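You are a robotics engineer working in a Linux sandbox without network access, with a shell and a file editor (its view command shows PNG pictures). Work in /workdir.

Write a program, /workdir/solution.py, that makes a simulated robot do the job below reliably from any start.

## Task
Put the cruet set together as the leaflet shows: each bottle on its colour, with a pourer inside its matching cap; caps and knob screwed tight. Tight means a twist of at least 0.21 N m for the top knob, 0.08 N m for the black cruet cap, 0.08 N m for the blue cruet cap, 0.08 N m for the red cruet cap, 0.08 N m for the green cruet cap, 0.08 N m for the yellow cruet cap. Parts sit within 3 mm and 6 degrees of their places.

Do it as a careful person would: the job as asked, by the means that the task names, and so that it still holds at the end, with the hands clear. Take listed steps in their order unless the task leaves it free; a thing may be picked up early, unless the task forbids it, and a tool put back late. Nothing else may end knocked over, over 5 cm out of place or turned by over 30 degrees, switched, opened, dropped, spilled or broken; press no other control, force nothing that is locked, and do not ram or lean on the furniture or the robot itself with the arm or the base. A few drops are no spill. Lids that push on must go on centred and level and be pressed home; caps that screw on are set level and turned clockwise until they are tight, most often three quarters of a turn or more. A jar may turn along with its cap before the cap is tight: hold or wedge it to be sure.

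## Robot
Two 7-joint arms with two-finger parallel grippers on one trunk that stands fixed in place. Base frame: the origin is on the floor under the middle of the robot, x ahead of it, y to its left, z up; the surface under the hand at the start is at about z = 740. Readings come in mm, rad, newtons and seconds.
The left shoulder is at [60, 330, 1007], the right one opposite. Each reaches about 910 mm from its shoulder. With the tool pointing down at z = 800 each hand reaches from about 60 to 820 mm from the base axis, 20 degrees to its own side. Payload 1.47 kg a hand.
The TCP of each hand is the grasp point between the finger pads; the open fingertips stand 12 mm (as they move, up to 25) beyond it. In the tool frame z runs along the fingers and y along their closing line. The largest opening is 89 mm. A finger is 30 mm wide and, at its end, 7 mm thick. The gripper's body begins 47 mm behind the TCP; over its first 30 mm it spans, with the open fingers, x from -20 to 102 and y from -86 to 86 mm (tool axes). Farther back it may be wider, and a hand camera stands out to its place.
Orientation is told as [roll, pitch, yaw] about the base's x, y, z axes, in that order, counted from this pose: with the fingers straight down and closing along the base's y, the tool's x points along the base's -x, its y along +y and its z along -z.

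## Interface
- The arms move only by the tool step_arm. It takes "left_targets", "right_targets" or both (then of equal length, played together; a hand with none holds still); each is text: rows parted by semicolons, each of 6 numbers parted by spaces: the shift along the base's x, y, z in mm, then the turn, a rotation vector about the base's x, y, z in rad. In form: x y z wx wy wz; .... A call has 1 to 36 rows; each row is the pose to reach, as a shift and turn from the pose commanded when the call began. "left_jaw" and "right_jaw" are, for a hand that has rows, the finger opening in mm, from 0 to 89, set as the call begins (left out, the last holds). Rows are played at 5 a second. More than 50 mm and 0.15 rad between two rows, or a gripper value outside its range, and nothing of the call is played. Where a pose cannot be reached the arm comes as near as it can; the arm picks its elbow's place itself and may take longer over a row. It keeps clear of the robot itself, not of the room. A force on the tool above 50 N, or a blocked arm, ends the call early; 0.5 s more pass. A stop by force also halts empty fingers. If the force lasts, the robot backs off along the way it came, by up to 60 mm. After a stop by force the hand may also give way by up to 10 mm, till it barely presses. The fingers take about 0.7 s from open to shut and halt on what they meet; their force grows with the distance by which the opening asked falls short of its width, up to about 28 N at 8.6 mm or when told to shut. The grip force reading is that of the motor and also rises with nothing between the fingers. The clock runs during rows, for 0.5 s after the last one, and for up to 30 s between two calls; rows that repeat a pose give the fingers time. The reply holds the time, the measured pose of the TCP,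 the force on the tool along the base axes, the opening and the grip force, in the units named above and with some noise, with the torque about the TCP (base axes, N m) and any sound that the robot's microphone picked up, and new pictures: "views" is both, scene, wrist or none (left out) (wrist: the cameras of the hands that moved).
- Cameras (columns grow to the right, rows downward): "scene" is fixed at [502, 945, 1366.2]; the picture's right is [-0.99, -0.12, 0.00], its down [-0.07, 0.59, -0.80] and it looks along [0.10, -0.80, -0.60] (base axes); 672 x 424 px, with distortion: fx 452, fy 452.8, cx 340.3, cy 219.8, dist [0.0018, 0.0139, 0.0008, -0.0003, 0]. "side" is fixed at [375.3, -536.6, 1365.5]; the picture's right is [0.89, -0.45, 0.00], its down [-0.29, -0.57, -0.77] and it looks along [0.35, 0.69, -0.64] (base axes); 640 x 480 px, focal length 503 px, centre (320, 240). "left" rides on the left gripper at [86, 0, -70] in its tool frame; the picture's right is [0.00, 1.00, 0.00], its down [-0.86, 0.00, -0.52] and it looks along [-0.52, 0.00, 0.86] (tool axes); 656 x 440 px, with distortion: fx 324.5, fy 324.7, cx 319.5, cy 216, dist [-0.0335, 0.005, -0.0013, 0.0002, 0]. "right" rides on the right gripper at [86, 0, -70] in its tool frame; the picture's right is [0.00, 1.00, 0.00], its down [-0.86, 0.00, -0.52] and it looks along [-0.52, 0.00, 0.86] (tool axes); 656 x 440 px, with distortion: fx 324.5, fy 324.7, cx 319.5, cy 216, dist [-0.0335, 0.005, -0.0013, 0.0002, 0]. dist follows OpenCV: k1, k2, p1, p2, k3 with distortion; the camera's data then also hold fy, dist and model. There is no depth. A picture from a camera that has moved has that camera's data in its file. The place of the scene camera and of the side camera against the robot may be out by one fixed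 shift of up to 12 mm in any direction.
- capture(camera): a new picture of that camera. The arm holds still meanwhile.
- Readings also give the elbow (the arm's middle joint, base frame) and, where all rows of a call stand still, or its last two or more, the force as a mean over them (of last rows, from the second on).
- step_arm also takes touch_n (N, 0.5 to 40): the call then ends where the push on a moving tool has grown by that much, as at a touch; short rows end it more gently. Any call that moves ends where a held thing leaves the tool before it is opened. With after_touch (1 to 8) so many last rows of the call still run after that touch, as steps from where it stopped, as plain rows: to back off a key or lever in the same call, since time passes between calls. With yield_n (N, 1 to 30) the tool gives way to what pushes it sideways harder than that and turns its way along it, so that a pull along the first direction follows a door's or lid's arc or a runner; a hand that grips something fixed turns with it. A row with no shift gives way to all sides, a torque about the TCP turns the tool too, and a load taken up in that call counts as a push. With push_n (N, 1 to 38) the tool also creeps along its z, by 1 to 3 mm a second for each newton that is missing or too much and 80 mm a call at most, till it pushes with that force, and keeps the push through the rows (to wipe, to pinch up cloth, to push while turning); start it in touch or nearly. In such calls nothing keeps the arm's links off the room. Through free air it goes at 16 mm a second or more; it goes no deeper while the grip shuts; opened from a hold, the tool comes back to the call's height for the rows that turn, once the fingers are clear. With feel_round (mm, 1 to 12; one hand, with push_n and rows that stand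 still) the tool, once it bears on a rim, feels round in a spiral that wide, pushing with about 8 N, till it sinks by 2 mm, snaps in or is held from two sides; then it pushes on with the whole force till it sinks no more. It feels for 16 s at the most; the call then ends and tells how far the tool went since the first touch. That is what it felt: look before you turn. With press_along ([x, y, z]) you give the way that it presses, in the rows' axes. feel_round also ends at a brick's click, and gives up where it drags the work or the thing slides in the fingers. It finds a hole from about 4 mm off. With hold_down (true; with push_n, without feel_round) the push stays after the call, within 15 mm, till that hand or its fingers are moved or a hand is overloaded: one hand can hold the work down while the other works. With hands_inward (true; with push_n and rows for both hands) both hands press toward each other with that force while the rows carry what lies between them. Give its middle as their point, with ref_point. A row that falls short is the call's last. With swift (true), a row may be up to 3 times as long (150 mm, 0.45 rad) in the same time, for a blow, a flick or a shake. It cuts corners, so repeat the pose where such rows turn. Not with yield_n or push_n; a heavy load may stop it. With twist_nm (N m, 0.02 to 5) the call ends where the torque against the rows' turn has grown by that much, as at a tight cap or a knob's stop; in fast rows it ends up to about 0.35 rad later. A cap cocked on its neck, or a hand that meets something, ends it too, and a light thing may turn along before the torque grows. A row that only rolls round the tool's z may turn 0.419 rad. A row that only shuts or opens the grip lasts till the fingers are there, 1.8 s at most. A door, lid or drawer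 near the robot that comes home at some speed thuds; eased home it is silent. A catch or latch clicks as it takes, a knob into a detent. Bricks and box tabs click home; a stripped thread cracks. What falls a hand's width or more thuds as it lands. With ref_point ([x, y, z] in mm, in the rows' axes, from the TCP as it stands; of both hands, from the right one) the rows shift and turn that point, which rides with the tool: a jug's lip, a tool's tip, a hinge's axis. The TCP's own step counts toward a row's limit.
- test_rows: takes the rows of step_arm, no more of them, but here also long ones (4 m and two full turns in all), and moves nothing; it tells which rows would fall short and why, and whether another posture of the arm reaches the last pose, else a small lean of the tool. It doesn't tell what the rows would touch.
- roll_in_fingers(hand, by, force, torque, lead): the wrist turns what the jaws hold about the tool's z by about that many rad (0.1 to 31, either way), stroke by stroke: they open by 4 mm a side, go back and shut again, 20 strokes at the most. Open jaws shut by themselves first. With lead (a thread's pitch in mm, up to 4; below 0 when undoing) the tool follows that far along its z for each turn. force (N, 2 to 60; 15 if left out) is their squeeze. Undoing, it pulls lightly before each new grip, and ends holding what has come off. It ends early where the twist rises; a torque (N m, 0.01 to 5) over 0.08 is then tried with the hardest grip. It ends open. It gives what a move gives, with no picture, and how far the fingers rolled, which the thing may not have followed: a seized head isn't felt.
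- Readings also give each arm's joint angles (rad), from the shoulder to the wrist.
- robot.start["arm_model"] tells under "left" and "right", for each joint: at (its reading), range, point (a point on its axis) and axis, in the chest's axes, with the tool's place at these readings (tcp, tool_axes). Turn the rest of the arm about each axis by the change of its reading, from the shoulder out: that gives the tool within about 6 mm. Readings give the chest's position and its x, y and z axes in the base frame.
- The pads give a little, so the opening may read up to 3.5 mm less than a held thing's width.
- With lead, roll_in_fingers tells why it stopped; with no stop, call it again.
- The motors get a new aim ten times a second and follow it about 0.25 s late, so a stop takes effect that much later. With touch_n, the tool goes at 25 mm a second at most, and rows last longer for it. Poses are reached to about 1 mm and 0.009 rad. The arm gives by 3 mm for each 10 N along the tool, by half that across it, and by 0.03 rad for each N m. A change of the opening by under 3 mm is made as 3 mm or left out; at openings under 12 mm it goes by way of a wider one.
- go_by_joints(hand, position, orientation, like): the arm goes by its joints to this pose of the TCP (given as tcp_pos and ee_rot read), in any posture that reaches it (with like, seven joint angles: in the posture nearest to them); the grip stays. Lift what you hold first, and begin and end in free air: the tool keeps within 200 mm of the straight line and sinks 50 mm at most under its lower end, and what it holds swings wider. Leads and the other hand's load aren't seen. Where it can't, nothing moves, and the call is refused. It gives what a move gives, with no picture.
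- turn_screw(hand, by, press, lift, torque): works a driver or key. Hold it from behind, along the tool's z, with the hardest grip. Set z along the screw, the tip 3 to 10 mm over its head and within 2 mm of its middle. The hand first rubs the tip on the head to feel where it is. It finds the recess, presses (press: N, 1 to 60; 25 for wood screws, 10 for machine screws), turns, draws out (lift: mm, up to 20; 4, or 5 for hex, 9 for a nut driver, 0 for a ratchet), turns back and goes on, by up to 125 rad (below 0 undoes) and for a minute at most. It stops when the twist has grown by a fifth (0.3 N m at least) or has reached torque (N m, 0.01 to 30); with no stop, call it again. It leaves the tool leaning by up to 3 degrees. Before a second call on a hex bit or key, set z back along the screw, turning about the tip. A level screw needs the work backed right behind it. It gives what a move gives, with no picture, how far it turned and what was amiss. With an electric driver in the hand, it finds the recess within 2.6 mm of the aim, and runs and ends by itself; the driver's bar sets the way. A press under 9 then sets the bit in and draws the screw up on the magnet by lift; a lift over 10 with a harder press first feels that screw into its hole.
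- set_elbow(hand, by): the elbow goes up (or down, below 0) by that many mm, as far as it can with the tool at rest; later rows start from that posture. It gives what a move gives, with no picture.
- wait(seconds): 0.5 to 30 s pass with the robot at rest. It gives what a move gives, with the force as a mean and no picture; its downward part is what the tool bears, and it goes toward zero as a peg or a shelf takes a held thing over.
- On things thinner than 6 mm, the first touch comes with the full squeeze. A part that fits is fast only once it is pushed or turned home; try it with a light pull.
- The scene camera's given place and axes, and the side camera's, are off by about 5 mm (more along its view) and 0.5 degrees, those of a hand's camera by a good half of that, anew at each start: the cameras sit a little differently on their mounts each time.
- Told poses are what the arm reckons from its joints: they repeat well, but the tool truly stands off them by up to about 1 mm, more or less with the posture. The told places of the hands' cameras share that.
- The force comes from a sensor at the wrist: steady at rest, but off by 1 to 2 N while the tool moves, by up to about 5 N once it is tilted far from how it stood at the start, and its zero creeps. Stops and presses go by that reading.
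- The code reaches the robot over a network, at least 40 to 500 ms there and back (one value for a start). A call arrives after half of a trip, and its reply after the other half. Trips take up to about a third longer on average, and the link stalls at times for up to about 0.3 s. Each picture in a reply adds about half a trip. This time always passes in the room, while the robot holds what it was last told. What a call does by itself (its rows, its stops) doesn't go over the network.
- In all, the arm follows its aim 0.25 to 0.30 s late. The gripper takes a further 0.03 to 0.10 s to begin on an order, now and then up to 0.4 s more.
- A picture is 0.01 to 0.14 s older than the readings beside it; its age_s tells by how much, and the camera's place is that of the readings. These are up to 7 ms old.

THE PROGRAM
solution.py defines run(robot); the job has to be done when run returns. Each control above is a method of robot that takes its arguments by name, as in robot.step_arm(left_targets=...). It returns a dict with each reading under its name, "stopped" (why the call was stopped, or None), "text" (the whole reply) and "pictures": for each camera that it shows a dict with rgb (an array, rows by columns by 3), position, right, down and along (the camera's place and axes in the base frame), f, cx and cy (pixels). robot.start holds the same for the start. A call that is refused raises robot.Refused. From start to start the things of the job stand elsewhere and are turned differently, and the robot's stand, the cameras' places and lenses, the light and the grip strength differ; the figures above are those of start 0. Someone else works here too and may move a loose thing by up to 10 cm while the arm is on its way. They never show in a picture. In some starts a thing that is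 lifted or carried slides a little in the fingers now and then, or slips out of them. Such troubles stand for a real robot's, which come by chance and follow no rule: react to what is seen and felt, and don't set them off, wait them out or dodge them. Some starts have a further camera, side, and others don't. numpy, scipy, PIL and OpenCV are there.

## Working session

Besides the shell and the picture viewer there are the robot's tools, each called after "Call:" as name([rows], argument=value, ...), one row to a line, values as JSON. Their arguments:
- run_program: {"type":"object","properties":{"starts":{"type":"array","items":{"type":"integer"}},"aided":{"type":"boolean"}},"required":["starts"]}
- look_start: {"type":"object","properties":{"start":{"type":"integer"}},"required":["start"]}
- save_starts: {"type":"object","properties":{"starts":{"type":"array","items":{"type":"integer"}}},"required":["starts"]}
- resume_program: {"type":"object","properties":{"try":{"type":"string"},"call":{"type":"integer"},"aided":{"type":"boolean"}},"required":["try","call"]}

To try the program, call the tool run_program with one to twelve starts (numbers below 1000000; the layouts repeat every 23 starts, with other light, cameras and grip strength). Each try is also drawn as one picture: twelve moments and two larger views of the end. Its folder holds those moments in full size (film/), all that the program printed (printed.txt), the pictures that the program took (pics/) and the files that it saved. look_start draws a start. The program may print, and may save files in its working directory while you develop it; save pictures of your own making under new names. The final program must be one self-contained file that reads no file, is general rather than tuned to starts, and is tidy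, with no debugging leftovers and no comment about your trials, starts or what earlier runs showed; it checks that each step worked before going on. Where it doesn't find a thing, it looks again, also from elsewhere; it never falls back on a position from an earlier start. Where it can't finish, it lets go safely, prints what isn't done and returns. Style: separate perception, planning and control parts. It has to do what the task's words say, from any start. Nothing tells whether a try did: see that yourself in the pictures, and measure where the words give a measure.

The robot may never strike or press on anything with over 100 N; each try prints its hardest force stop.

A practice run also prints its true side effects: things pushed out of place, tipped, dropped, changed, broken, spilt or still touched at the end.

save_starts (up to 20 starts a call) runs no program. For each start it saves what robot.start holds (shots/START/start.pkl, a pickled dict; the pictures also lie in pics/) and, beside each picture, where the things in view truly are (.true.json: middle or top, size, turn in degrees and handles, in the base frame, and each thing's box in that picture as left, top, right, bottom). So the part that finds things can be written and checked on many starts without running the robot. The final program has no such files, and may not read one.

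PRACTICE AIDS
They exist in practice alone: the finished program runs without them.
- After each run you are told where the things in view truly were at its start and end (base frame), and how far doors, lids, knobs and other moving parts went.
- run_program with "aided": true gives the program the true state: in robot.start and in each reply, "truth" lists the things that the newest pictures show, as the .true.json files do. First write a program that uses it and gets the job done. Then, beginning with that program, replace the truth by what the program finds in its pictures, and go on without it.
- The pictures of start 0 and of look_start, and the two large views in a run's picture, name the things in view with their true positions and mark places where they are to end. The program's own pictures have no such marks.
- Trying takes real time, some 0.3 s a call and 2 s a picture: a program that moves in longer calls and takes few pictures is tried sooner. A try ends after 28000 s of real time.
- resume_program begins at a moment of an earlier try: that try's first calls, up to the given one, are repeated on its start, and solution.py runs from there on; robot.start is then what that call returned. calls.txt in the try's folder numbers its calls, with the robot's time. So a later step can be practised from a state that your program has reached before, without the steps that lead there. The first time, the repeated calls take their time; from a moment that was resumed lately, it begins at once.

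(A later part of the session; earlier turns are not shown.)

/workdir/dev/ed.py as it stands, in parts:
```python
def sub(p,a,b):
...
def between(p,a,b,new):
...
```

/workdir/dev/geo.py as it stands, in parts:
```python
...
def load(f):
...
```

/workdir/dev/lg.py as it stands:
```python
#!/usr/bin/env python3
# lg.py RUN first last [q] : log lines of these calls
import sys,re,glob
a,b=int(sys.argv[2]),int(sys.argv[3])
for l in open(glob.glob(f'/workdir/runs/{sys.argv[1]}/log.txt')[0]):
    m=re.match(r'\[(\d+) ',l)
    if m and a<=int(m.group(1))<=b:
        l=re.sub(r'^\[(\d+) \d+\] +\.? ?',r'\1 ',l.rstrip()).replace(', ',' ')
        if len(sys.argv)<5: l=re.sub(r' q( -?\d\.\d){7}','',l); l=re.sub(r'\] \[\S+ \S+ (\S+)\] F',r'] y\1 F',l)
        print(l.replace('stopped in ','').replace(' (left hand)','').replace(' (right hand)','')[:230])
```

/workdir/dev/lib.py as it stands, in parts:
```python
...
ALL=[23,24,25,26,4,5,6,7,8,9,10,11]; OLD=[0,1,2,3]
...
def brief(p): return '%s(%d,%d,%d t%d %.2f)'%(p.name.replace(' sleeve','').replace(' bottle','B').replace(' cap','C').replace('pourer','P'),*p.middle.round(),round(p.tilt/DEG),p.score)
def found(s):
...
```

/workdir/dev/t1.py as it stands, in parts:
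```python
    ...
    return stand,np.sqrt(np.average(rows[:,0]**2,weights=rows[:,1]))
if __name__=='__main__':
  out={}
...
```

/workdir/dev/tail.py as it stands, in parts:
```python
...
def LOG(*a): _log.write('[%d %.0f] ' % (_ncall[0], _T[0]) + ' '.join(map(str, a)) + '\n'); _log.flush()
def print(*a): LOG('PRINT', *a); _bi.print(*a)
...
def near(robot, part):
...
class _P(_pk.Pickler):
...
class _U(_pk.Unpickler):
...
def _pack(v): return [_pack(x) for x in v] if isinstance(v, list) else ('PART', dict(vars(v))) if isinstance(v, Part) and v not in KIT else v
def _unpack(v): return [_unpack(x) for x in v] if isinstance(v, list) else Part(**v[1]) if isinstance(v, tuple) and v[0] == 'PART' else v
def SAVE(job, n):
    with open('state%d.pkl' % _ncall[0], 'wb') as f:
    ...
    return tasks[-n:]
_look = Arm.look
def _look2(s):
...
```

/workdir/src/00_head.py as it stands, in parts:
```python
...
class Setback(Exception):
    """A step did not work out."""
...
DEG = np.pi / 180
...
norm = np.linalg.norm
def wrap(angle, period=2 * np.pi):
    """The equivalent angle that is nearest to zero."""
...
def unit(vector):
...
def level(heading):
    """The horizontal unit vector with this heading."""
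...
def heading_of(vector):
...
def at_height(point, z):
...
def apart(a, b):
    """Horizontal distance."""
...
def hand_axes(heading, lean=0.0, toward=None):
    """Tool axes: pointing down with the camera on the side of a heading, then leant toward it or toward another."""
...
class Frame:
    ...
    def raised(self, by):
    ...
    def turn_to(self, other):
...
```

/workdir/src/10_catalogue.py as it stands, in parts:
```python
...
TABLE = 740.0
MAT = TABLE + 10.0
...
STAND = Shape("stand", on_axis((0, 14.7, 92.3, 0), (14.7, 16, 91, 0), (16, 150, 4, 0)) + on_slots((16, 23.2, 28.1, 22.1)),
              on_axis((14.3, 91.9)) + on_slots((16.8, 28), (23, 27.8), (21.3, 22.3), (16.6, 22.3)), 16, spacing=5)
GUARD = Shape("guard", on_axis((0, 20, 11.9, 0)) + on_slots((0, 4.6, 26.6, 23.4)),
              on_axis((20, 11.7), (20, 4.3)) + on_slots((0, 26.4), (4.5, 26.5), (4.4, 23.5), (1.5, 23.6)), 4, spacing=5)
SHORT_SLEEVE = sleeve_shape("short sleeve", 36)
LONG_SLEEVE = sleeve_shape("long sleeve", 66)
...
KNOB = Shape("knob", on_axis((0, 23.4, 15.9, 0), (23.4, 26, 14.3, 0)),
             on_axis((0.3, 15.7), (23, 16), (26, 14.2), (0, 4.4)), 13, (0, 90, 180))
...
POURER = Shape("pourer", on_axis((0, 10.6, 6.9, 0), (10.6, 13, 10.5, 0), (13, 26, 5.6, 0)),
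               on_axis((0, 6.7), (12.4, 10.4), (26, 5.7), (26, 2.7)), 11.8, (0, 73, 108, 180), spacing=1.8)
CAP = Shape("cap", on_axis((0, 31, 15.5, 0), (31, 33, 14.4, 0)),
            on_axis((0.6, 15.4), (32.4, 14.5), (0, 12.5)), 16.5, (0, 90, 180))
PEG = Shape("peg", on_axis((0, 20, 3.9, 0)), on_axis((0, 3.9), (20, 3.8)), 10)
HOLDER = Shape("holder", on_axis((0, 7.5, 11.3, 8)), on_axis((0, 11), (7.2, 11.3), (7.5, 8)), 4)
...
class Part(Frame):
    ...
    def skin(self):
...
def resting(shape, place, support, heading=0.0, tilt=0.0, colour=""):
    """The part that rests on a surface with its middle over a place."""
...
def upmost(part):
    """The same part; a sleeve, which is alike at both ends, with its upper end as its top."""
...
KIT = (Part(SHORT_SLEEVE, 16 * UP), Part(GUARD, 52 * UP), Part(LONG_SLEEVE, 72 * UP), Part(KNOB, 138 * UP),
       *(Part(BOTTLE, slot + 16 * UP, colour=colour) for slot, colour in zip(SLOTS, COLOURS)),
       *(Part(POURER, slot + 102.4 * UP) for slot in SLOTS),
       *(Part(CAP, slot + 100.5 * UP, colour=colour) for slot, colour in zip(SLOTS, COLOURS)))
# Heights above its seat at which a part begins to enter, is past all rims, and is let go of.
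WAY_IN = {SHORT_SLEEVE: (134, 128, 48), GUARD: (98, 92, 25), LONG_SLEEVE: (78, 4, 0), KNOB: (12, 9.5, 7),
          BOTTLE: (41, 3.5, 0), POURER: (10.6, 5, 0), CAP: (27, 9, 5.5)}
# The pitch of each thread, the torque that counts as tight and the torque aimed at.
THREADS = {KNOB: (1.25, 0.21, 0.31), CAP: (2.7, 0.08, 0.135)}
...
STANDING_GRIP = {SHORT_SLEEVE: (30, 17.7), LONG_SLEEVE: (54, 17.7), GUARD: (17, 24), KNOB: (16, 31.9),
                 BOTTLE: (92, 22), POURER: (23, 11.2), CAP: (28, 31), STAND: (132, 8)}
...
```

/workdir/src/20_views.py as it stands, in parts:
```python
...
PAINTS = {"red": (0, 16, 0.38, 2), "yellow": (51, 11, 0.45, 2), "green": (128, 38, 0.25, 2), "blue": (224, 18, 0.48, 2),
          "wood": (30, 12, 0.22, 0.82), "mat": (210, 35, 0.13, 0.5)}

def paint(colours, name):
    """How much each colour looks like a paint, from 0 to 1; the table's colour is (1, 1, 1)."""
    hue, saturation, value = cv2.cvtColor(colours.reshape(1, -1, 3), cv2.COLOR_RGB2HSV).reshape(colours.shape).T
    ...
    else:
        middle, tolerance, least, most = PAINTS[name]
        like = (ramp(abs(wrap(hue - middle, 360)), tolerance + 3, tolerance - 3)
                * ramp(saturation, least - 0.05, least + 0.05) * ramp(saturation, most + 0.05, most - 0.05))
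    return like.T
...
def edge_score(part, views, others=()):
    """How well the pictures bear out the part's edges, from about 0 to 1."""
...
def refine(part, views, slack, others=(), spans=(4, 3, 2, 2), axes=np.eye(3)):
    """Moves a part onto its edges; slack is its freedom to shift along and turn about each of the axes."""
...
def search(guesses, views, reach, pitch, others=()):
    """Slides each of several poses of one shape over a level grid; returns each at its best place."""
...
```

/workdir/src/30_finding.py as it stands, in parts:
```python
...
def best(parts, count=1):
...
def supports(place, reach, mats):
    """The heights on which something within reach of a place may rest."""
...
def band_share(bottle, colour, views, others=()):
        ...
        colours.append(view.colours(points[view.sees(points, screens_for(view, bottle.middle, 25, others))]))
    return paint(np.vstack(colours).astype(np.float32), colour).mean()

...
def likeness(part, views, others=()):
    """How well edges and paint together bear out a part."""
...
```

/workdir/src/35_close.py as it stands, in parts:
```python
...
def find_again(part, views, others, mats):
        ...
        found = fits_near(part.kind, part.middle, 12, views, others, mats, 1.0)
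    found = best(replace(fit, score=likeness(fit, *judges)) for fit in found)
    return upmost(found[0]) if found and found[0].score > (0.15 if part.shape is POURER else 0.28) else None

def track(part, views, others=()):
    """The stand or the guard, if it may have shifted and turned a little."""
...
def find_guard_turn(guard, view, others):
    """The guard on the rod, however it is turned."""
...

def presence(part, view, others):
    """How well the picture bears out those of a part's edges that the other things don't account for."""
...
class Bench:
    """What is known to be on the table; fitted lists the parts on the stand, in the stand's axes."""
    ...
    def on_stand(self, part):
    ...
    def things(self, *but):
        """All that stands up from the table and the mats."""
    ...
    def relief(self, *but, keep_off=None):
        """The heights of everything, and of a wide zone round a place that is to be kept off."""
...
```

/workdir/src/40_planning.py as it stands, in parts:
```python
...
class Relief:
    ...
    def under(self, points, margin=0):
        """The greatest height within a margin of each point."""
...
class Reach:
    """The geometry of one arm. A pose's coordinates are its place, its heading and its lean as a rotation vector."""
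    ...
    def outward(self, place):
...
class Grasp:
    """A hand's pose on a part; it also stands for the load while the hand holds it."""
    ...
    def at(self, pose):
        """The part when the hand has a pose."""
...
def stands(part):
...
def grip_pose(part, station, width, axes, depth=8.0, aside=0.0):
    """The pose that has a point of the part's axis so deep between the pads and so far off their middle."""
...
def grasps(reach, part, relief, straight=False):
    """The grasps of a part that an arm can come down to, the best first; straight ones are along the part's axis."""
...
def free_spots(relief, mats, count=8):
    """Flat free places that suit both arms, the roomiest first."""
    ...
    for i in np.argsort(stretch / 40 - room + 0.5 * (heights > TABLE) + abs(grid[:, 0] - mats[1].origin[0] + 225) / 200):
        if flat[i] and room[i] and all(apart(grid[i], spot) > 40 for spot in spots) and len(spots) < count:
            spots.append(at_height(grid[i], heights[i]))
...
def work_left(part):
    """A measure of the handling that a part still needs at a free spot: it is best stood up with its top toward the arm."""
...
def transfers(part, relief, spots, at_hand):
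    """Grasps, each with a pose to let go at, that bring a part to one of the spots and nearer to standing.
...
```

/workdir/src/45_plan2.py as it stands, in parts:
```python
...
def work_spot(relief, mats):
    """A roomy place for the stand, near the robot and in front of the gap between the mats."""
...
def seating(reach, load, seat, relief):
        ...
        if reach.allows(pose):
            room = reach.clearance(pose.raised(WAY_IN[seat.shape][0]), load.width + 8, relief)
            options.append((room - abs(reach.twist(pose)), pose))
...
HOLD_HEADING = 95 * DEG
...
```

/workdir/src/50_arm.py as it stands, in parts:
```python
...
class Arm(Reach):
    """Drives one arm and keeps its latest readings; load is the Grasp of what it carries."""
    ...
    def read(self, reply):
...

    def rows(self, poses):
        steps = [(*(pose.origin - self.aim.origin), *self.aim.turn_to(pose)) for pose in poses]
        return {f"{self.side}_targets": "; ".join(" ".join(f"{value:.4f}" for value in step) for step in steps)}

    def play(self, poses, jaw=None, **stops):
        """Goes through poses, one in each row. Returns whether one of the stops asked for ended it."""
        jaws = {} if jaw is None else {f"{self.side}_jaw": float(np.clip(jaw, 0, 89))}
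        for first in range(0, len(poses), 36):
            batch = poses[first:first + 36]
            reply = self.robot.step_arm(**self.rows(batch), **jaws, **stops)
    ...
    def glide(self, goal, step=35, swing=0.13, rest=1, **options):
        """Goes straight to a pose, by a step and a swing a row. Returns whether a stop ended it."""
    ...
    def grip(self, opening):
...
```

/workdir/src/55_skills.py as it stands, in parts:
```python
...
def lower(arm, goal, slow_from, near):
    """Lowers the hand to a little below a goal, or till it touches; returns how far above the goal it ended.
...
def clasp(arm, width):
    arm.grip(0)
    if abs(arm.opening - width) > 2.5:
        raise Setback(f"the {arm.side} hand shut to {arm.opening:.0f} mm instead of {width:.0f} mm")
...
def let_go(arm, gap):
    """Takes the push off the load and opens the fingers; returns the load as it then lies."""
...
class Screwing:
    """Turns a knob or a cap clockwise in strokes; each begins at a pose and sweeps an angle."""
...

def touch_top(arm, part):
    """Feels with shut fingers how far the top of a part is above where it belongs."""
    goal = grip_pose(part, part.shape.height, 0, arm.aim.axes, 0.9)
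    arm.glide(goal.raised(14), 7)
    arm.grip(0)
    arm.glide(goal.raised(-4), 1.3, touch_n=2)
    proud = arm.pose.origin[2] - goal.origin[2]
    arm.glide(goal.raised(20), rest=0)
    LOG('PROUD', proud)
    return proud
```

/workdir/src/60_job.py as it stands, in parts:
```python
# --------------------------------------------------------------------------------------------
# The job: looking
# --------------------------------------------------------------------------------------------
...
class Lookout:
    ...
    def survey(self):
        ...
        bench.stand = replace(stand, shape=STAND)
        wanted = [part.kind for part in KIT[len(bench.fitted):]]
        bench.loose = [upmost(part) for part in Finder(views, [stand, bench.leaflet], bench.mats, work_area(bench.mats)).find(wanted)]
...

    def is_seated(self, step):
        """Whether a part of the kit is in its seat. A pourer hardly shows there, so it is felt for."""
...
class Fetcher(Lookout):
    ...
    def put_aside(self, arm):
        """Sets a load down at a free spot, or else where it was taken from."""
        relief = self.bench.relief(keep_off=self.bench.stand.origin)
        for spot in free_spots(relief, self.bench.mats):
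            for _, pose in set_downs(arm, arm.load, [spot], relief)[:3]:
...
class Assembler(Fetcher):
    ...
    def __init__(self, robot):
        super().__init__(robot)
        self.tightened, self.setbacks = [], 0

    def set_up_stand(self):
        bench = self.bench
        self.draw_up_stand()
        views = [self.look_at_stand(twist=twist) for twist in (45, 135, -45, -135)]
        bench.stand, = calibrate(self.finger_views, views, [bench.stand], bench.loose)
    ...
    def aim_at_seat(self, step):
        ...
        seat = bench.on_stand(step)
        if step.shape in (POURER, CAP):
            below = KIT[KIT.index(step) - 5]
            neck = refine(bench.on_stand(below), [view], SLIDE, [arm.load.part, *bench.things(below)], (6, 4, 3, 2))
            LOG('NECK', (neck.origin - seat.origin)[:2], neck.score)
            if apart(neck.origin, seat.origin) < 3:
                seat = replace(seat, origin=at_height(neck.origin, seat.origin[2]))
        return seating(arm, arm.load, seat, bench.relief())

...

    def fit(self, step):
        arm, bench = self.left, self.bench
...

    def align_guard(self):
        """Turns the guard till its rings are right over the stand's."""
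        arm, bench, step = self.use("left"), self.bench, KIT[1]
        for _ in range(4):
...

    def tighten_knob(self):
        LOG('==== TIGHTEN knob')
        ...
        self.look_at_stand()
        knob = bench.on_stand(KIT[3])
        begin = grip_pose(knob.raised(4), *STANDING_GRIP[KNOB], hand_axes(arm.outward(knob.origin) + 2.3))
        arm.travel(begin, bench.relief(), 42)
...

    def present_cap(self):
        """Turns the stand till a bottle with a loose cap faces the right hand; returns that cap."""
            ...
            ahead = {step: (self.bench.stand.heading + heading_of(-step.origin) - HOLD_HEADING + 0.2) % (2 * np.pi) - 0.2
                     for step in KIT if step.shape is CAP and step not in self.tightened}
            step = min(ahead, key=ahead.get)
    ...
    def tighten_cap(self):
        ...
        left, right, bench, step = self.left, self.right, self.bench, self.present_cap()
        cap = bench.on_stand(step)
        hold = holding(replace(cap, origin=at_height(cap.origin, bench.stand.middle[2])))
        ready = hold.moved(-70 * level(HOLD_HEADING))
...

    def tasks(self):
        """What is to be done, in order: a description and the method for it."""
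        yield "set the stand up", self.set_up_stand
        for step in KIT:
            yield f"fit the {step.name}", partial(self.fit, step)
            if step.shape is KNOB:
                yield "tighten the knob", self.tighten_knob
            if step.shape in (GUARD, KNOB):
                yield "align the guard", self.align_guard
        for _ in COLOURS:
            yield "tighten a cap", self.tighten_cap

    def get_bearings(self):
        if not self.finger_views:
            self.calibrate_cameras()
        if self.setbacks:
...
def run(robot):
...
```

```bash
cd /workdir && dev/lg.py 022_start1 374 391 | grep -v view | cut -c1-170; cat > dev/t18.py <<'E'
import re,glob,numpy as np
for f in sorted(glob.glob('/workdir/runs/02[02]*/log.txt')):
    step=None; out=f.split('/')[-2]
    for l in open(f):
        if '====' in l: step=l.split('FIT ')[-1].strip(); done=False
        m=re.search(r'STAND .* stand\((\S+),(\S+),740',l)
        if m: st=np.array([float(m[1]),float(m[2])])
        if step and 'bottle' in step and not done and 'touch_n=2.5' in l and 'TOUCH' in l and '. l' in l:
            a=[np.array(eval(x)) for x in re.findall(r'\[[-\d., ]+,[-\d., ]+\]',l)]
            d=a[0][:2]-st
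            if np.hypot(*d)<70:
                rel=(np.degrees(np.arctan2(d[1],d[0])-a[1][2]))%180-90
                out+=' %s(%.0f z%.1f)'%(step[:3],rel,a[0][2]); done=True
    print(out)
E
python3 dev/t18.py
```

```text
374 l 6  [379.6 238.4 919.2] y2.793 F [0.1 -0.6 -1.5] T [0.07 0.01 -0.01] w 22.0
375 l 1 touch_n=4 [379.4 238.3 912.6] y2.793 F [0.0 -0.1 -1.5] T [0.01 0.0 -0.02] w 22.0
376 l 36 touch_n=2.5 [379.1 237.6 870.4] y2.793 F [-0.9 -0.7 -0.7] T [0.1 -0.06 0.01] w 22.0 ['row 36: TOUCH']
377 l 9 touch_n=5 [379.3 237.7 870.2] y2.791 F [-0.1 -0.8 -1.3] T [0.1 -0.03 -0.02] w 22.0 ['row 3: TOUCH']
378 INHAND 0.0 blue bottle(379.9,238.1,761.7 t0 h32.4 s0.29)
378 TRUTH blue banded cruet [379.0 238.0 810.0] -6.0 0 [762.0 859.0]
378 STAND stand(400.9,292.3,740.0 t0 h-111.7 s0.65) stand(400.9,292.3,740.0 t0 h-111.7 s0.74)
379 l 7 touch_n=3.5 [379.2 238.2 880.2] y2.791 F [0.1 -0.5 -1.8] T [0.06 0.02 -0.02] w 22.0
380 l 7  [337.1 254.2 925.7] y2.791 F [0.1 -0.4 -1.6] T [0.06 0.01 -0.02] w 22.0
381 INHAND 0.0 blue bottle(336.8,254.1,817.2 t0 h32.4 s0.29)
381 TRUTH blue banded cruet [337.0 254.0 866.0] -6.0 0 [817.0 915.0]
381 STAND stand(400.9,292.1,740.0 t0 h-111.8 s0.67) stand(400.9,292.1,740.0 t0 h-111.8 s0.72)
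382 l 6  [378.9 238.5 918.8] y2.789 F [-0.1 -0.5 -1.6] T [0.06 -0.02 -0.03] w 22.0
383 l 1 touch_n=4 [379.2 238.5 912.3] y2.791 F [0.3 -0.2 -1.5] T [0.01 0.03 -0.03] w 22.0
384 l 36 touch_n=2.5 [379.6 237.8 870.5] y2.791 F [-0.6 -0.5 -0.9] T [0.06 -0.03 0.01] w 22.0 ['row 36: TOUCH']
385 l 9 touch_n=5 [379.6 237.9 870.4] y2.791 F [-1.1 -1.1 -0.1] T [0.13 -0.07 0.02] w 22.0 ['row 4: TOUCH']
386 INHAND 0.0 blue bottle(379.6,238.1,761.9 t0 h32.4 s0.29)
386 TRUTH blue banded cruet [379.0 238.0 811.0] -6.0 0 [762.0 859.0]
386 STAND stand(401.1,292.2,740.0 t0 h-111.7 s0.66) stand(401.1,292.2,740.0 t0 h-111.7 s0.77)
387 l 3 feel_round=4 push_n=6 [371.9 232.5 868.1] y2.768 F [-0.8 -8.8 6.9] T [0.7 -0.16 -0.14] w 22.0 ['the left tool went since the first touch: [-7.9 -5.4 -2.2]']
388 l 7 touch_n=2.5 [371.9 232.8 867.8] y2.77 F [-0.8 -1.4 -0.3] T [0.19 -0.06 0.0] w 22.0 ['row 3: TOUCH']
389 INHAND 0.0 blue bottle(373.4,235.1,759.3 t1 h31.2 s0.29)
389 TRUTH blue banded cruet [371.0 236.0 808.0] -8.0 4 [758.0 858.0]
389 STAND stand(395.1,289.0,740.0 t0 h-114.8 s0.65) stand(395.1,289.0,740.0 t0 h-114.8 s0.73)
390 l 1 jaw=30 [371.8 232.0 868.4] y2.768 F [-0.7 -3.0 0.2] T [0.22 -0.05 -0.02] w 29.5
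391 l 3  [372.2 232.7 930.4] y2.768 F [0.1 -0.4 -1.3] T [0.05 0.0 -0.01] w 29.9
020_start23
020_start5
020_start7
022_start0 blu(85 z865.2) red(-27 z865.0) gre(45 z865.0) yel(-50 z864.6) bla(27 z864.7)
022_start1 blu(-2 z870.4) red(61 z863.5) gre(-56 z864.2) yel(4 z870.8) bla(-88 z865.1)
022_start2 blu(3 z870.5) blu(-8 z870.6) blu(-9 z871.2) blu(-10 z870.7) red(52 z864.8) gre(-60 z864.7) yel(4 z870.6) bla(81 z864.8)
022_start3 blu(3 z870.6) red(71 z867.4) gre(-44 z864.4) yel(22 z863.7) bla(-72 z863.8)
022_start5 blu(77 z864.6) red(-35 z865.1) gre(30 z865.8) yel(-58 z865.6) bla(18 z868.2)
022_start8 blu(27 z864.1) red(89 z864.1) gre(-28 z864.7) yel(43 z864.5) bla(-55 z864.1)
```

```bash
cd /workdir && cat runs/0{19,20,21,22}*/log.txt | grep INSPECT | sed -E 's/.*-> //' | sed -E 's/(blue|red|green|yellow) //; s/\(.* t([0-9]+) h.* s([-0-9.]+)\)/ \1 \2/' | awk '{n=NF; t=$(n-1); k=$1; if(n>3)k=$1 $2; b=(t<20?"up":t>160?"down":"lie"); a[k" "b]=a[k" "b]" "$n} END{for(k in a){n=split(a[k],x," "); for(i=1;i<=n;i++)for(j=i+1;j<=n;j++)if(x[j]<x[i]){t=x[i];x[i]=x[j];x[j]=t}; print k, n, x[1],x[2],x[3],x[int((n+1)/2)],x[n]}}' | sort; cat runs/02[02]*/log.txt | grep PROUD | awk '{printf "%.1f ", $4}'; echo; cat runs/022_start[23]/log.txt | grep NECK | awk '{printf "%.2f ", $NF}'
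```

```text
None down 3 None None None None None
blackbottle up 15 0.69 0.69 0.69 0.74 0.81
blackcap lie 1 0.56   0.56 0.56
blackcap up 7 0.61 0.63 0.68 0.68 0.78
bottle lie 4 0.70 0.71 0.76 0.71 0.79
bottle up 48 0.29 0.54 0.60 0.78 0.86
cap lie 5 0.67 0.75 0.76 0.76 0.80
cap up 29 0.66 0.66 0.73 0.82 0.88
guard up 11 0.84 0.86 0.86 0.89 0.91
knob up 11 0.56 0.57 0.60 0.71 0.77
longsleeve up 12 0.70 0.72 0.74 0.80 0.82
pourer lie 49 0.31 0.33 0.34 0.39 0.48
pourer up 56 0.25 0.47 0.50 0.58 0.74
shortsleeve lie 3 0.69 0.75 0.77 0.75 0.77
shortsleeve up 11 0.67 0.69 0.73 0.78 0.82
0.3 0.3 0.2 0.2 0.1 0.1 0.2 0.1 -0.1 -0.1 -4.2 -4.1 -0.2 0.0 -4.1 0.3 0.0 0.0 -4.0 -0.1 -2.3 0.1 -0.2 0.1 -0.2 -0.2 -0.2 -0.3 -0.1 -0.1 0.4 0.4 -0.1 0.0 0.0 -0.2 -0.1 -0.1 -0.2 -0.1 -0.1 -0.2 -0.2 -0.0 -0.2 0.6 0.5 0.2 0.3 0.2 1.9 0.3 0.3 -0.2 -4.0 
0.75 0.80 0.81 0.82 0.73 0.60 0.65 0.59 0.56 0.58 0.82 0.81 0.49 0.76 0.35 0.73 0.69 0.56 0.53 0.57 0.57 0.66 
```

```bash
cd /workdir && cat dev/ed.py; cat dev/t16.py; dev/lg.py 022_start3 625 639 | cut -c1-160
```

```text
def sub(p,a,b):
    p='/workdir/'+p; s=open(p).read(); assert s.count(a)==1,(p,s.count(a),a); open(p,'w').write(s.replace(a,b))
def between(p,a,b,new):
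    p='/workdir/'+p; s=open(p).read(); i=s.index(a); j=s.index(b,i+1) if b else len(s); open(p,'w').write(s[:i]+new+s[j:])
exec(open('/workdir/dev/lib.py').read())
cv2.setNumThreads(1)
def lean(p): return round(np.degrees(np.arccos(min(1,-p.axes[2,2])))*np.sign(p.axes[2,0]+1e-9))
F=found(23); mats=F[:2]; rel=Relief(F[:3]+[Part(stand_with(KIT[:9]),np.array([411,200,740.]))])
print(np.array(free_spots(rel,mats)).round().tolist())
def one(a):
    sh,t,h=a; p=resting([POURER,CAP,BOTTLE,LONG_SLEEVE][sh],(386,-6),TABLE,h*DEG,t*DEG); o='%s %d h%d:'%(p.name,t,h)
    T=[(g,q) for g,q in transfers(p,rel,mats) if stands(upmost(g.at(q)))]
    for side in ('left','right'):
        R=Reach(side); S=[(g,q) for g,q in T if g.side==side]
        for g,q in S[:1]: o+=' %s n%d %d>%d tw %.1f>%.1f m%.1f'%(side[0],len(S),lean(g.pose),lean(q),R.twist(g.pose),R.twist(q),g.merit)
    return o
from multiprocessing import Pool
with Pool(2) as p:
    for r in p.imap(one,[(s,t,h) for s,t in ((0,73),(1,90)) for h in range(0,360,20)]): print(r)
625 l 19 twist_nm=0.06 [375.5 156.6 887.3] y0.338 F [-1.3 -0.4 4.9] T [-0.03 0.07 0.0] w 30.4
626 l 1 jaw=38 [375.2 156.9 888.3] y0.338 F [-0.2 0.5 0.4] T [-0.09 -0.05 -0.01] w 38.5
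627 l 14  [374.9 156.6 887.7] y-1.339 F [-0.1 0.4 0.7] T [-0.07 -0.01 -0.02] w 38.5
628 l 1 jaw=0 [374.8 156.7 887.8] y-1.344 F [-0.1 0.3 0.8] T [-0.06 0.0 -0.02] w 30.7
629 l 1  [375.1 156.5 887.7] y-1.344 F [-1.4 0.7 5.0] T [0.0 0.06 -0.02] w 30.7
630 l 19 twist_nm=0.06 [375.3 156.7 885.5] y0.341 F [-0.2 1.3 4.5] T [-0.02 -0.02 0.01] w 30.7
631 l 1 jaw=38 [375.1 156.7 886.5] y0.338 F [-0.2 0.2 0.6] T [-0.03 -0.02 -0.01] w 38.0
632 l 14  [374.7 157.0 886.5] y-1.344 F [-0.1 0.5 0.6] T [-0.09 -0.02 -0.02] w 38.0
633 l 1 jaw=0 [375.0 156.8 886.2] y-1.346 F [-0.1 0.3 0.8] T [-0.08 -0.05 -0.01] w 30.7
634 l 1  [375.9 156.8 886.0] y-1.346 F [-0.5 0.7 4.8] T [-0.02 0.12 -0.02] w 30.7
635 l 19 twist_nm=0.06 [375.7 157.0 884.1] y1.126 F [0.0 0.4 1.0] T [0.0 -0.01 -0.01] w 30.7 ['row 17: the torque grew by the amount asked']
636 l 1 jaw=38 [374.8 156.3 884.2] y1.124 F [0.0 0.2 0.5] T [-0.04 -0.01 -0.03] w 37.7
637 l 1  [374.4 156.5 908.1] y1.124 F [0.0 0.5 0.5] T [-0.08 -0.01 -0.01] w 37.7
638 l 13 jaw=89 [344.1 173.9 945.0] y2.636 F [0.2 0.1 0.6] T [-0.01 0.04 -0.02] w 88.9
639 view 110
639 STAND stand(399.6,209.7,740.0 t0 h-115.1 s0.53) stand(399.4,209.3,740.0 t0 h-115.5 s0.56)
639 CHECK blue cap [ 1.6 -0.   0.5] 0.71
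639 ==== FIT red cap
```

```bash
cd /workdir && cat > tmp/e.py <<'E'
exec(open('/workdir/dev/ed.py').read())
sub('src/10_catalogue.py','BOTTLE: (41, 3.5, 0), POURER: (10.6, 5, 0), CAP: (27, 9, 5.5)}','BOTTLE: (41, 20, 0), POURER: (10.6, 8.5, 0), CAP: (27, 10, 5.5)}')
sub('src/10_catalogue.py','# Heights above its seat at which a part begins to enter, is past all rims, and is let go of.','BENEATH = dict(zip(KIT[9:], KIT[4:]))\n# Heights above its seat at which a part begins to enter, is safely inside, and is let go of.')
sub('src/20_views.py','''def paint(colours, name):
    """How much each colour looks like a paint, from 0 to 1; the table's colour is (1, 1, 1)."""''','''def paint(colours, name, sheen=0.0):
    """How much each colour looks like a paint, from 0 to 1, if a sheen may fade it; the table's colour is (1, 1, 1)."""''')
sub('src/20_views.py','''        middle, tolerance, least, most = PAINTS[name]
''','''        middle, tolerance, least, most = PAINTS[name]
        least *= 1 - sheen
''')
sub('src/30_finding.py','return paint(np.vstack(colours).astype(np.float32), colour).mean()','return paint(np.vstack(colours).astype(np.float32), colour, 0.45).mean()')
between('src/35_close.py','    found = best(replace(fit, score=likeness','def track','''    for seen in best(replace(fit, score=likeness(fit, *judges)) for fit in found):
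        if seen.score > (0.2 if seen.shape is POURER and seen.tilt > 1 else 0.3) or edge_score(seen, *judges) > 0.55:
            return upmost(seen)
    return None


''')
sub('src/40_planning.py','if flat[i] and room[i] and all(','if flat[i] and room[i] and heights[i] <= MAT + 1 and all(')
sub('src/45_plan2.py','pose.raised(WAY_IN[seat.shape][0]), load.width + 8','pose.raised(WAY_IN[seat.shape][2]), load.width + 8')
between('src/50_arm.py','    def rows(self','    def play','''    def rows(self, poses):
        steps, turn = [], np.zeros(3)
        for pose in poses:
            short = self.aim.turn_to(pose)
            turn = short if norm(short - turn) < np.pi else short - 2 * np.pi * unit(short)
            steps.append((*(pose.origin - self.aim.origin), *turn))
        return {f"{self.side}_targets": "; ".join(" ".join(f"{value:.4f}" for value in step) for step in steps)}

''')
sub('src/55_skills.py','    if abs(arm.opening - width) > 2.5:','    if not -3.5 < arm.opening - width < min(2.5, 0.15 * width):')
between('src/55_skills.py','def touch_top',None,'''def touch_top(arm, part):
    """Feels with shut fingers how far the top of a part is above where it belongs; -4 if there is nothing."""
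    goal = grip_pose(part, part.shape.height, 0, arm.aim.axes, 0.9)
    arm.glide(goal.raised(max(14, arm.aim.origin[2] - goal.origin[2])), 7)
    arm.grip(0)
    proud = lower(arm, goal, 14, np.inf)
    arm.glide(arm.aim.raised(20), rest=0)
    LOG('PROUD', proud)
    return proud


''')
between('src/60_job.py','    def is_seated(self','''# --------------------------------------------------------------------------------------------
# The job: fetching''','''    def sees_on_rod(self, step):
        """Whether a sleeve or the guard shows in its seat, from one of several sides."""
        bench = self.bench
        for twist in (0, 70, -70):
            view = self.look_at_stand(step, twist)
            seat = bench.on_stand(step)
            if step.shape is GUARD:
                seen = find_guard_turn(seat, view, bench.things())
            else:
                seen = refine(seat, [view], (2, 2, 4, 0, 0, 0), bench.things(), (6, 4, 3, 2))
            LOG('CHECK', step.name, seen.origin - seat.origin, '%.2f' % presence(seen, view, bench.things())); near(self.robot, seat)
            if presence(seen, view, bench.things()) > LEAST_PRESENCE[step.shape] and norm(seen.origin - seat.origin) < 4:
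                return True
        return False

    def feel_seat(self, step):
        """How far the top of what is in a seat stands above that of a seated part."""
        seat = self.bench.on_stand(step)
        radial = heading_of(seat.origin - self.bench.stand.origin)
        self.look_at_stand(step, wrap(radial - self.left.outward(seat.origin), np.pi) / DEG)
        return touch_top(self.left, self.bench.on_stand(step))


''')
sub('src/35_close.py','def presence(part','LEAST_PRESENCE = {SHORT_SLEEVE: 0.27, GUARD: 0.45, LONG_SLEEVE: 0.17}\n\n\ndef presence(part')
sub('src/60_job.py','''        relief = self.bench.relief(keep_off=self.bench.stand.origin)
        for spot in free_spots(relief, self.bench.mats):''','''        relief = self.bench.relief()
        for spot in free_spots(self.bench.relief(keep_off=self.bench.stand.origin), self.bench.mats):''')
sub('src/60_job.py','self.tightened, self.setbacks = [], 0','self.done, self.setbacks = set(), 0')
between('src/60_job.py','    def fit(self','    def align_guard','''    def take_out(self, part):
        """Takes hold of a part that sits askew under the left hand."""
        arm, (station, width) = self.left, STANDING_GRIP[part.shape]
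        pose = grip_pose(part, station, width, arm.aim.axes)
        arm.grip(width + 30)
        lower(arm, pose.raised(4), 12, np.inf)
        arm.grip(0)
        if arm.opening > 5:
            arm.load = Grasp("left", part, arm.pose, arm.opening, width + 30)

    def check_seat(self, step):
        """Finds out and notes whether a part of the kit is in its seat. One that sits askew is taken out."""
        bench = self.bench
        self.use("left")
        if step.shape in LEAST_PRESENCE:
            there = seated = self.sees_on_rod(step)
        else:
            proud = self.feel_seat(step)
            there, seated = proud > -3.4, -1.5 < proud < (WAY_IN[step.shape][1] if step.shape in THREADS else 1.5)
        bench.fitted = [part for part in KIT if (seated if part is step else part in bench.fitted)]
        if there and not seated:
            self.take_out(bench.on_stand(step).raised(proud))
            raise Setback(f"the {step.name} sat askew")
        return seated

    def require(self, step):
        if not self.check_seat(step):
            raise Setback(f"the {step.name} is not in its seat")

    def fit(self, step):
        arm = self.left
        LOG('==== FIT', step.name)
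        if self.setbacks and self.check_seat(step):
            return
        if self.setbacks and step in BENEATH:
            self.require(BENEATH[step])
        self.fetch(step)
        self.insert(step)
        part = let_go(arm, 4)
        if step.shape in THREADS:
            begin = grip_pose(part, *STANDING_GRIP[step.shape], hand_axes(arm.outward(part.origin) + 2.3))
            Screwing(arm, step.shape, begin, 4.6).run_down(1 if step.shape is KNOB else 2.1, 0.06)
        self.require(step)

''')
sub('src/60_job.py','''        if step.shape in (POURER, CAP):
            below = KIT[KIT.index(step) - 5]
''','''        if step in BENEATH:
            below = BENEATH[step]
''')
sub('src/60_job.py','''            if apart(neck.origin, seat.origin) < 3:
                seat = replace(seat, origin=at_height(neck.origin, seat.origin[2]))
''','''            if neck.score > 0.22 and apart(neck.origin, seat.origin) < 3:
                seat = replace(seat, origin=at_height(neck.origin, seat.origin[2]))
            elif not self.setbacks:
                raise Setback(f"the {below.name} does not show in its seat")
''')
sub('src/60_job.py','wanted = [part.kind for part in KIT[len(bench.fitted):]]','wanted = [part.kind for part in KIT if part not in bench.fitted]')
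sub('src/60_job.py','and step not in self.tightened}','and f"tighten the {step.name}" not in self.done}')
E
python3 tmp/e.py; grep -n "tightened" src/* dev/tail.py
```

```text
src/00_head.py:4:work while the knob and the caps are tightened. All things are found with the hand cameras.
src/60_job.py:442:        self.tightened.append(step)
dev/tail.py:47:        _P(f).dump((n, _ncall[0], {k: _pack(v) for k, v in vars(job.bench).items()}, {h: vars(a.camera) for h, a in job.arms.items()}, job.tightened))
dev/tail.py:50:    n, calls, b, cams, job.tightened = _U(_io.BytesIO(_b64.b64decode(_STATE))).load(); _ncall[0] += calls
```

```bash
cd /workdir && cat > tmp/e.py <<'E'
exec(open('/workdir/dev/ed.py').read())
between('src/60_job.py','    def present_cap','        cap = bench.on_stand(step)\n        hold','''    def turn_needed(self, step):
        """How far the stand has to turn clockwise for a slot to face the right hand; a little past that will do."""
        heading = self.bench.stand.heading if self.bench.stand else 0.0
        return (heading + heading_of(-step.origin) - HOLD_HEADING + 0.2) % (2 * np.pi) - 0.2

    def present(self, step):
        """Turns the stand till a slot faces the right hand."""
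        for _ in range(5):
            self.draw_up_stand()
            LOG('AHEAD', self.turn_needed(step))
            if self.turn_needed(step) < 0.2:
                return
            self.turn_stand(min(self.turn_needed(step), 3))
        raise Setback("the stand did not turn")

    def tighten_cap(self, step):
        LOG('==== TIGHTEN', step.name)
        left, right, bench = self.left, self.right, self.bench
        if self.setbacks:
            self.require(step)
        self.present(step)
''')
sub('src/60_job.py','        self.tightened.append(step)\n','')
between('src/60_job.py','    def tasks(self)','    def get_bearings','''    def tasks(self):
        """What is still to be done, in order: descriptions and the methods for them."""
        tasks = {"set the stand up": self.set_up_stand}
        for step in KIT:
            if step not in self.bench.fitted:
                tasks[f"fit the {step.name}"] = partial(self.fit, step)
            if step.shape is KNOB:
                tasks["tighten the knob"] = self.tighten_knob
            if step.shape in (GUARD, KNOB):
                tasks["align the guard" if step.shape is GUARD else "check the guard"] = self.align_guard
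        for step in sorted(KIT[-5:], key=self.turn_needed):
            tasks[f"tighten the {step.name}"] = partial(self.tighten_cap, step)
        return [(name, task) for name, task in tasks.items() if name not in self.done]

''')
E
python3 tmp/e.py; sed -n '/def tasks/,$p' src/60_job.py
```

```text
    def tasks(self):
        """What is still to be done, in order: descriptions and the methods for them."""
        tasks = {"set the stand up": self.set_up_stand}
        for step in KIT:
            if step not in self.bench.fitted:
                tasks[f"fit the {step.name}"] = partial(self.fit, step)
            if step.shape is KNOB:
                tasks["tighten the knob"] = self.tighten_knob
            if step.shape in (GUARD, KNOB):
                tasks["align the guard" if step.shape is GUARD else "check the guard"] = self.align_guard
        for step in sorted(KIT[-5:], key=self.turn_needed):
            tasks[f"tighten the {step.name}"] = partial(self.tighten_cap, step)
        return [(name, task) for name, task in tasks.items() if name not in self.done]

    def get_bearings(self):
        if not self.finger_views:
            self.calibrate_cameras()
        if self.setbacks:
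            self.clear_hands()
        if not self.survey() and not self.setbacks:
            self.survey()

    def run(self):
        """Does the tasks; after a setback it lets go, looks over the table and takes the task up again."""
        tasks, total = RESTORE(self, list(self.tasks())), 0
        while tasks and self.setbacks < self.SETBACKS_A_TASK and total < self.SETBACKS_IN_ALL:
            try:
                if self.setbacks or not self.bench.stand:
                    self.get_bearings()
                SAVE(self, len(tasks))
                tasks[0][1]()
                tasks, self.setbacks = tasks[1:], 0
            except (Setback, self.robot.Refused) as setback:
                print(f"Setback on trying to {tasks[0][0]}: {setback}")
                self.setbacks, total = self.setbacks + 1, total + 1
        for _ in range(3):
            with suppress(Setback, self.robot.Refused):
                self.clear_hands()
                break
        print("Not done: " + "; ".join(name for name, _ in tasks) if tasks else "The cruet set is assembled.")


def run(robot):
    Assembler(robot).run()
```

```bash
cd /workdir && cat > tmp/e.py <<'E'
exec(open('/workdir/dev/ed.py').read())
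between('src/60_job.py','    def tasks(self)','    def get_bearings','''    def tasks(self):
        """What is still to be done, in order: for each a verb, a part of the kit and the method."""
        short_sleeve, guard, long_sleeve, knob, *cruet_parts = KIT
        tasks = [("make ready for", short_sleeve, self.set_up_stand), ("fit", short_sleeve, self.fit),
                 ("fit", guard, self.fit), ("align", guard, self.align_guard), ("fit", long_sleeve, self.fit),
                 ("fit", knob, self.fit), ("tighten", knob, self.tighten_knob), ("check", guard, self.align_guard),
                 *(("fit", step, self.fit) for step in cruet_parts),
                 *(("tighten", cap, self.tighten_cap) for cap in sorted(KIT[-5:], key=self.turn_needed))]
        return [task for task in tasks if task[:2] not in self.done]

''')
between('src/60_job.py','    def run(self)','def run(robot)','''    def run(self):
        """Does the tasks; after a setback it lets go, looks over the table and takes up what is left."""
        total = RESTORE(self)
        while self.tasks() and self.setbacks < self.SETBACKS_A_TASK and total < self.SETBACKS_IN_ALL:
            verb, step, method = self.tasks()[0]
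            try:
                if self.setbacks or not self.bench.stand:
                    self.get_bearings()
                SAVE(self)
                method(step)
                self.done.add((verb, step))
                self.setbacks = 0
            except (Setback, self.robot.Refused) as setback:
                print(f"Setback on trying to {verb} the {step.name}: {setback}")
                self.setbacks, total = self.setbacks + 1, total + 1
        for _ in range(3):
            with suppress(Setback, self.robot.Refused):
                self.clear_hands()
                break
        left_over = "; ".join(f"{verb} the {step.name}" for verb, step, _ in self.tasks())
        print(f"Not done: {left_over}." if left_over else "The cruet set is assembled.")


''')
sub('src/60_job.py','''        if there and not seated:
''','''        self.done.discard(("fit", None if seated else step))
        if there and not seated:
''')
sub('src/60_job.py','''    def set_up_stand(self):
        bench = self.bench
        self.draw_up_stand()
        views = [self.look_at_stand(twist=twist) for twist in (45, 135, -45, -135)]''','''    def set_up_stand(self, step):
        """Draws the stand up and looks at it from all sides, which also tells more closely how the left camera sits."""
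        bench = self.bench
        self.draw_up_stand()
        views = [self.look_at_stand(step, twist) for twist in (45, 135, -135, -45)]''')
sub('src/60_job.py','''    def align_guard(self):''','''    def align_guard(self, step):''')
sub('src/60_job.py','arm, bench, step = self.use("left"), self.bench, KIT[1]','arm, bench = self.use("left"), self.bench')
sub('src/60_job.py','''    def tighten_knob(self):''','''    def tighten_knob(self, step):''')
sub('src/60_job.py','''        knob = bench.on_stand(KIT[3])
        begin = grip_pose(knob.raised(4)''','''        knob = bench.on_stand(step)
        begin = grip_pose(knob.raised(4)''')
between('dev/tail.py','def SAVE','_look = Arm.look','''def SAVE(job):
    with open('state%d.pkl' % _ncall[0], 'wb') as f:
        _P(f).dump((job.done, _ncall[0], {k: _pack(v) for k, v in vars(job.bench).items()}, {h: vars(a.camera) for h, a in job.arms.items()}, []))
def RESTORE(job):
    if '_STATE' not in globals(): return 0
    n, calls, b, cams, _ = _U(_io.BytesIO(_b64.b64decode(_STATE))).load(); _ncall[0] += calls
    vars(job.bench).update({k: _unpack(v) for k, v in b.items()})
    for h, c in cams.items(): vars(job.arms[h].camera).update(c)
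    job.done = {t[:2] for t in job.tasks()[:-n]} if isinstance(n, int) else n
    return 0
''')
E
python3 tmp/e.py; ls runs/022_start3/state* | tr '\n' ' '; grep -c . runs/022_start3/calls.txt; sed -n '243,247p' runs/022_start3/calls.txt | cut -c1-150
```

```text
runs/022_start3/state120.pkl runs/022_start3/state122.pkl runs/022_start3/state144.pkl runs/022_start3/state174.pkl runs/022_start3/state243.pkl runs/022_start3/state245.pkl runs/022_start3/state279.pkl runs/022_start3/state316.pkl runs/022_start3/state337.pkl runs/022_start3/state359.pkl runs/022_start3/state37.pkl runs/022_start3/state397.pkl runs/022_start3/state421.pkl runs/022_start3/state446.pkl runs/022_start3/state497.pkl runs/022_start3/state546.pkl runs/022_start3/state58.pkl runs/022_start3/state587.pkl runs/022_start3/state639.pkl runs/022_start3/state675.pkl runs/022_start3/state731.pkl runs/022_start3/state784.pkl runs/022_start3/state836.pkl runs/022_start3/state872.pkl runs/022_start3/state905.pkl runs/022_start3/state938.pkl runs/022_start3/state971.pkl runs/022_start3/state98.pkl 1009
243 509.9 s step_arm
244 513.0 s step_arm
245 513.0 s capture
246 513.6 s test_rows
247 516.5 s step_arm
```

```bash
cd /workdir && cat > dev/t19.py <<'E'
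exec(open('/workdir/dev/lib.py').read())
cv2.setNumThreads(1)
L=Reach('left')
def choose(b,part,keep_off=None):
    relief=b.relief(part)
    if stands(part) and keep_off is None and grasps(L,part,relief,True): return 'final'
    T=transfers(part,relief,free_spots(b.relief(part,keep_off=keep_off),b.mats),None)
    return T[0] if T else None
def hop(b,part,c):
    q=upmost(c[0].at(c[1])); t=min(q.shape.rests,key=lambda t:abs(t-q.tilt))
    q=resting(q.shape,q.middle,supports(q.middle,0,b.mats)[0],q.heading,t,q.colour); b.loose[b.loose.index(part)]=q; return q
def scene(seed):
    r=np.random.default_rng(seed); F=found(ALL[seed%12]); b=Bench(); b.mats,b.leaflet=F[:2],F[2]
    b.stand=next(p for p in F if p.shape is STAND); b.loose=[p for p in F[3:] if p.shape not in (STAND,PEG,HOLDER)]
    b.stand=resting(STAND,work_spot(b.relief(b.stand),b.mats),TABLE,b.stand.heading)
    k=r.integers(19)
    for step in KIT[:k]:
        b.loose.remove(min((p for p in b.loose if p.kind==step.kind),key=lambda p:apart(p.origin,L.shoulder))); b.fitted.append(step)
    c=[p for p in b.loose if p.kind==KIT[k].kind]; old=c[r.integers(len(c))]; b.loose.remove(old); rel=b.relief(); drop=r.random()<.6
    while True:
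        xy=old.middle+(r.random()*(b.stand.origin-old.middle) if drop else 0)+100*r.random()**.5*level(r.random()*7)
        t=r.choice(old.shape.rests) if drop else min(old.shape.rests,key=lambda t:abs(t-old.tilt))
        z=supports(xy,0,b.mats)[0]; p=resting(old.shape,xy,z,r.random()*7,t,old.colour)
        if xy[0]>330 and rel.under(p.skin(),1).max()<=z+.5: break
    b.loose.append(p); return b,p,drop
def one(seed):
    b,p,drop=scene(seed); o='%d %s %s d%d:'%(seed,'drop' if drop else 'move',brief(p),apart(p.middle,b.stand.origin)); t0=time.time()
    for i in range(7):
        c=choose(b,p)
        if c=='final': return o+' OK %.0fs'%(time.time()-t0)
        if c: p=hop(b,p,c); o+=' %s%d'%(c[0].side[0],round(p.tilt/DEG)); continue
        for q in sorted(b.loose,key=lambda q:apart(q.middle,p.middle)-q.shape.radius):
            c=10<apart(q.middle,p.middle)<150+q.shape.radius and choose(b,q,p.middle)
            if c: hop(b,q,c); o+=' room'; break
        else: return o+' STUCK'
    return o+' LONG'
if __name__=='__main__':
    from multiprocessing import Pool
    with Pool(2) as P:
        for r in P.imap(one,eval(sys.argv[1])): print(r,flush=True)
E
export OMP_NUM_THREADS=1 OPENBLAS_NUM_THREADS=1; time python3 dev/t19.py 'range(8)'
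```

```text
0 drop greenC(623,-167,766 t90 0.00) d424: r90 r0 OK 8s
1 move blackB(532,-8,807 t0 0.00) d326: OK 0s
2 drop redC(664,-37,766 t0 0.00) d375: r0 OK 1s
3 drop redC(471,-31,766 t0 0.00) d248: OK 0s
4 drop P(509,71,752 t0 0.00) d134: OK 0s
5 move P(732,102,762 t0 0.00) d363: l0 OK 1s
6 drop blackB(542,94,797 t0 0.00) d116: OK 0s
7 move yellowC(828,-180,756 t0 0.00) d572: r0 OK 0s
real	0m8.750s
user	0m11.527s
sys	0m0.277s
```

```bash
cd /workdir && export OMP_NUM_THREADS=1 OPENBLAS_NUM_THREADS=1; time python3 dev/t19.py 'range(300)' > tmp/cover.txt; grep -vc OK tmp/cover.txt; grep -v OK tmp/cover.txt; grep -c room tmp/cover.txt; awk '{print $NF}' tmp/cover.txt | sort -n | tail -3
```

```text
3
82 move P(817,80,750 t73 0.00) d472: room room STUCK
100 drop blueC(617,-105,766 t180 0.00) d335: l90 l90 l90 l90 l90 l90 l90 LONG
220 drop redC(512,-52,766 t180 0.00) d230: l90 l90 l90 l90 l90 l90 l90 LONG
2
15s
15s
17s
real	7m35.205s
user	14m37.848s
sys	0m4.597s
```

```bash
cd /workdir && export OMP_NUM_THREADS=1 OPENBLAS_NUM_THREADS=1; cat > dev/t20.py <<'E'
__name__='x'; exec(open('/workdir/dev/t19.py').read())
for seed in eval(sys.argv[1]):
    b,p,_=scene(seed); print(brief(b.stand),np.array(free_spots(b.relief(p),b.mats)).round().astype(int).tolist())
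    for i in range(4):
        c=choose(b,p)
        if c=='final' or not c: print(c); break
        p=hop(b,p,c); print(c[0].side,c[0].width,brief(p),'h',round(p.heading/DEG),'%.1f'%c[0].merit,'%.1f'%work_left(p))
E
python3 dev/t20.py 100,220
```

```text
stand(400,150,756 t0 0.00) [[371, -5, 740], [416, 10, 740], [356, -50, 740], [356, -95, 740], [536, -5, 750], [506, 55, 740], [521, -50, 750], [566, -35, 750]]
left 31 blueC(416,10,756 t90 0.00) h 140 5.1 25.8
left 31 blueC(371,-5,756 t90 0.00) h 140 7.6 25.9
left 31 blueC(416,10,756 t90 0.00) h 140 6.6 25.8
left 31 blueC(371,-5,756 t90 0.00) h 140 7.6 25.9
stand(400,150,756 t0 0.00) [[371, -5, 740], [416, -5, 740], [356, -50, 740], [356, -95, 740], [536, -5, 750], [506, 55, 740], [521, -50, 750], [566, -35, 750]]
left 31 redC(416,-5,756 t90 0.00) h 140 5.0 25.8
left 31 redC(371,-5,756 t90 0.00) h 140 7.6 25.9
left 31 redC(416,-5,756 t90 0.00) h 140 6.6 25.8
left 31 redC(371,-5,756 t90 0.00) h 140 7.6 25.9
```

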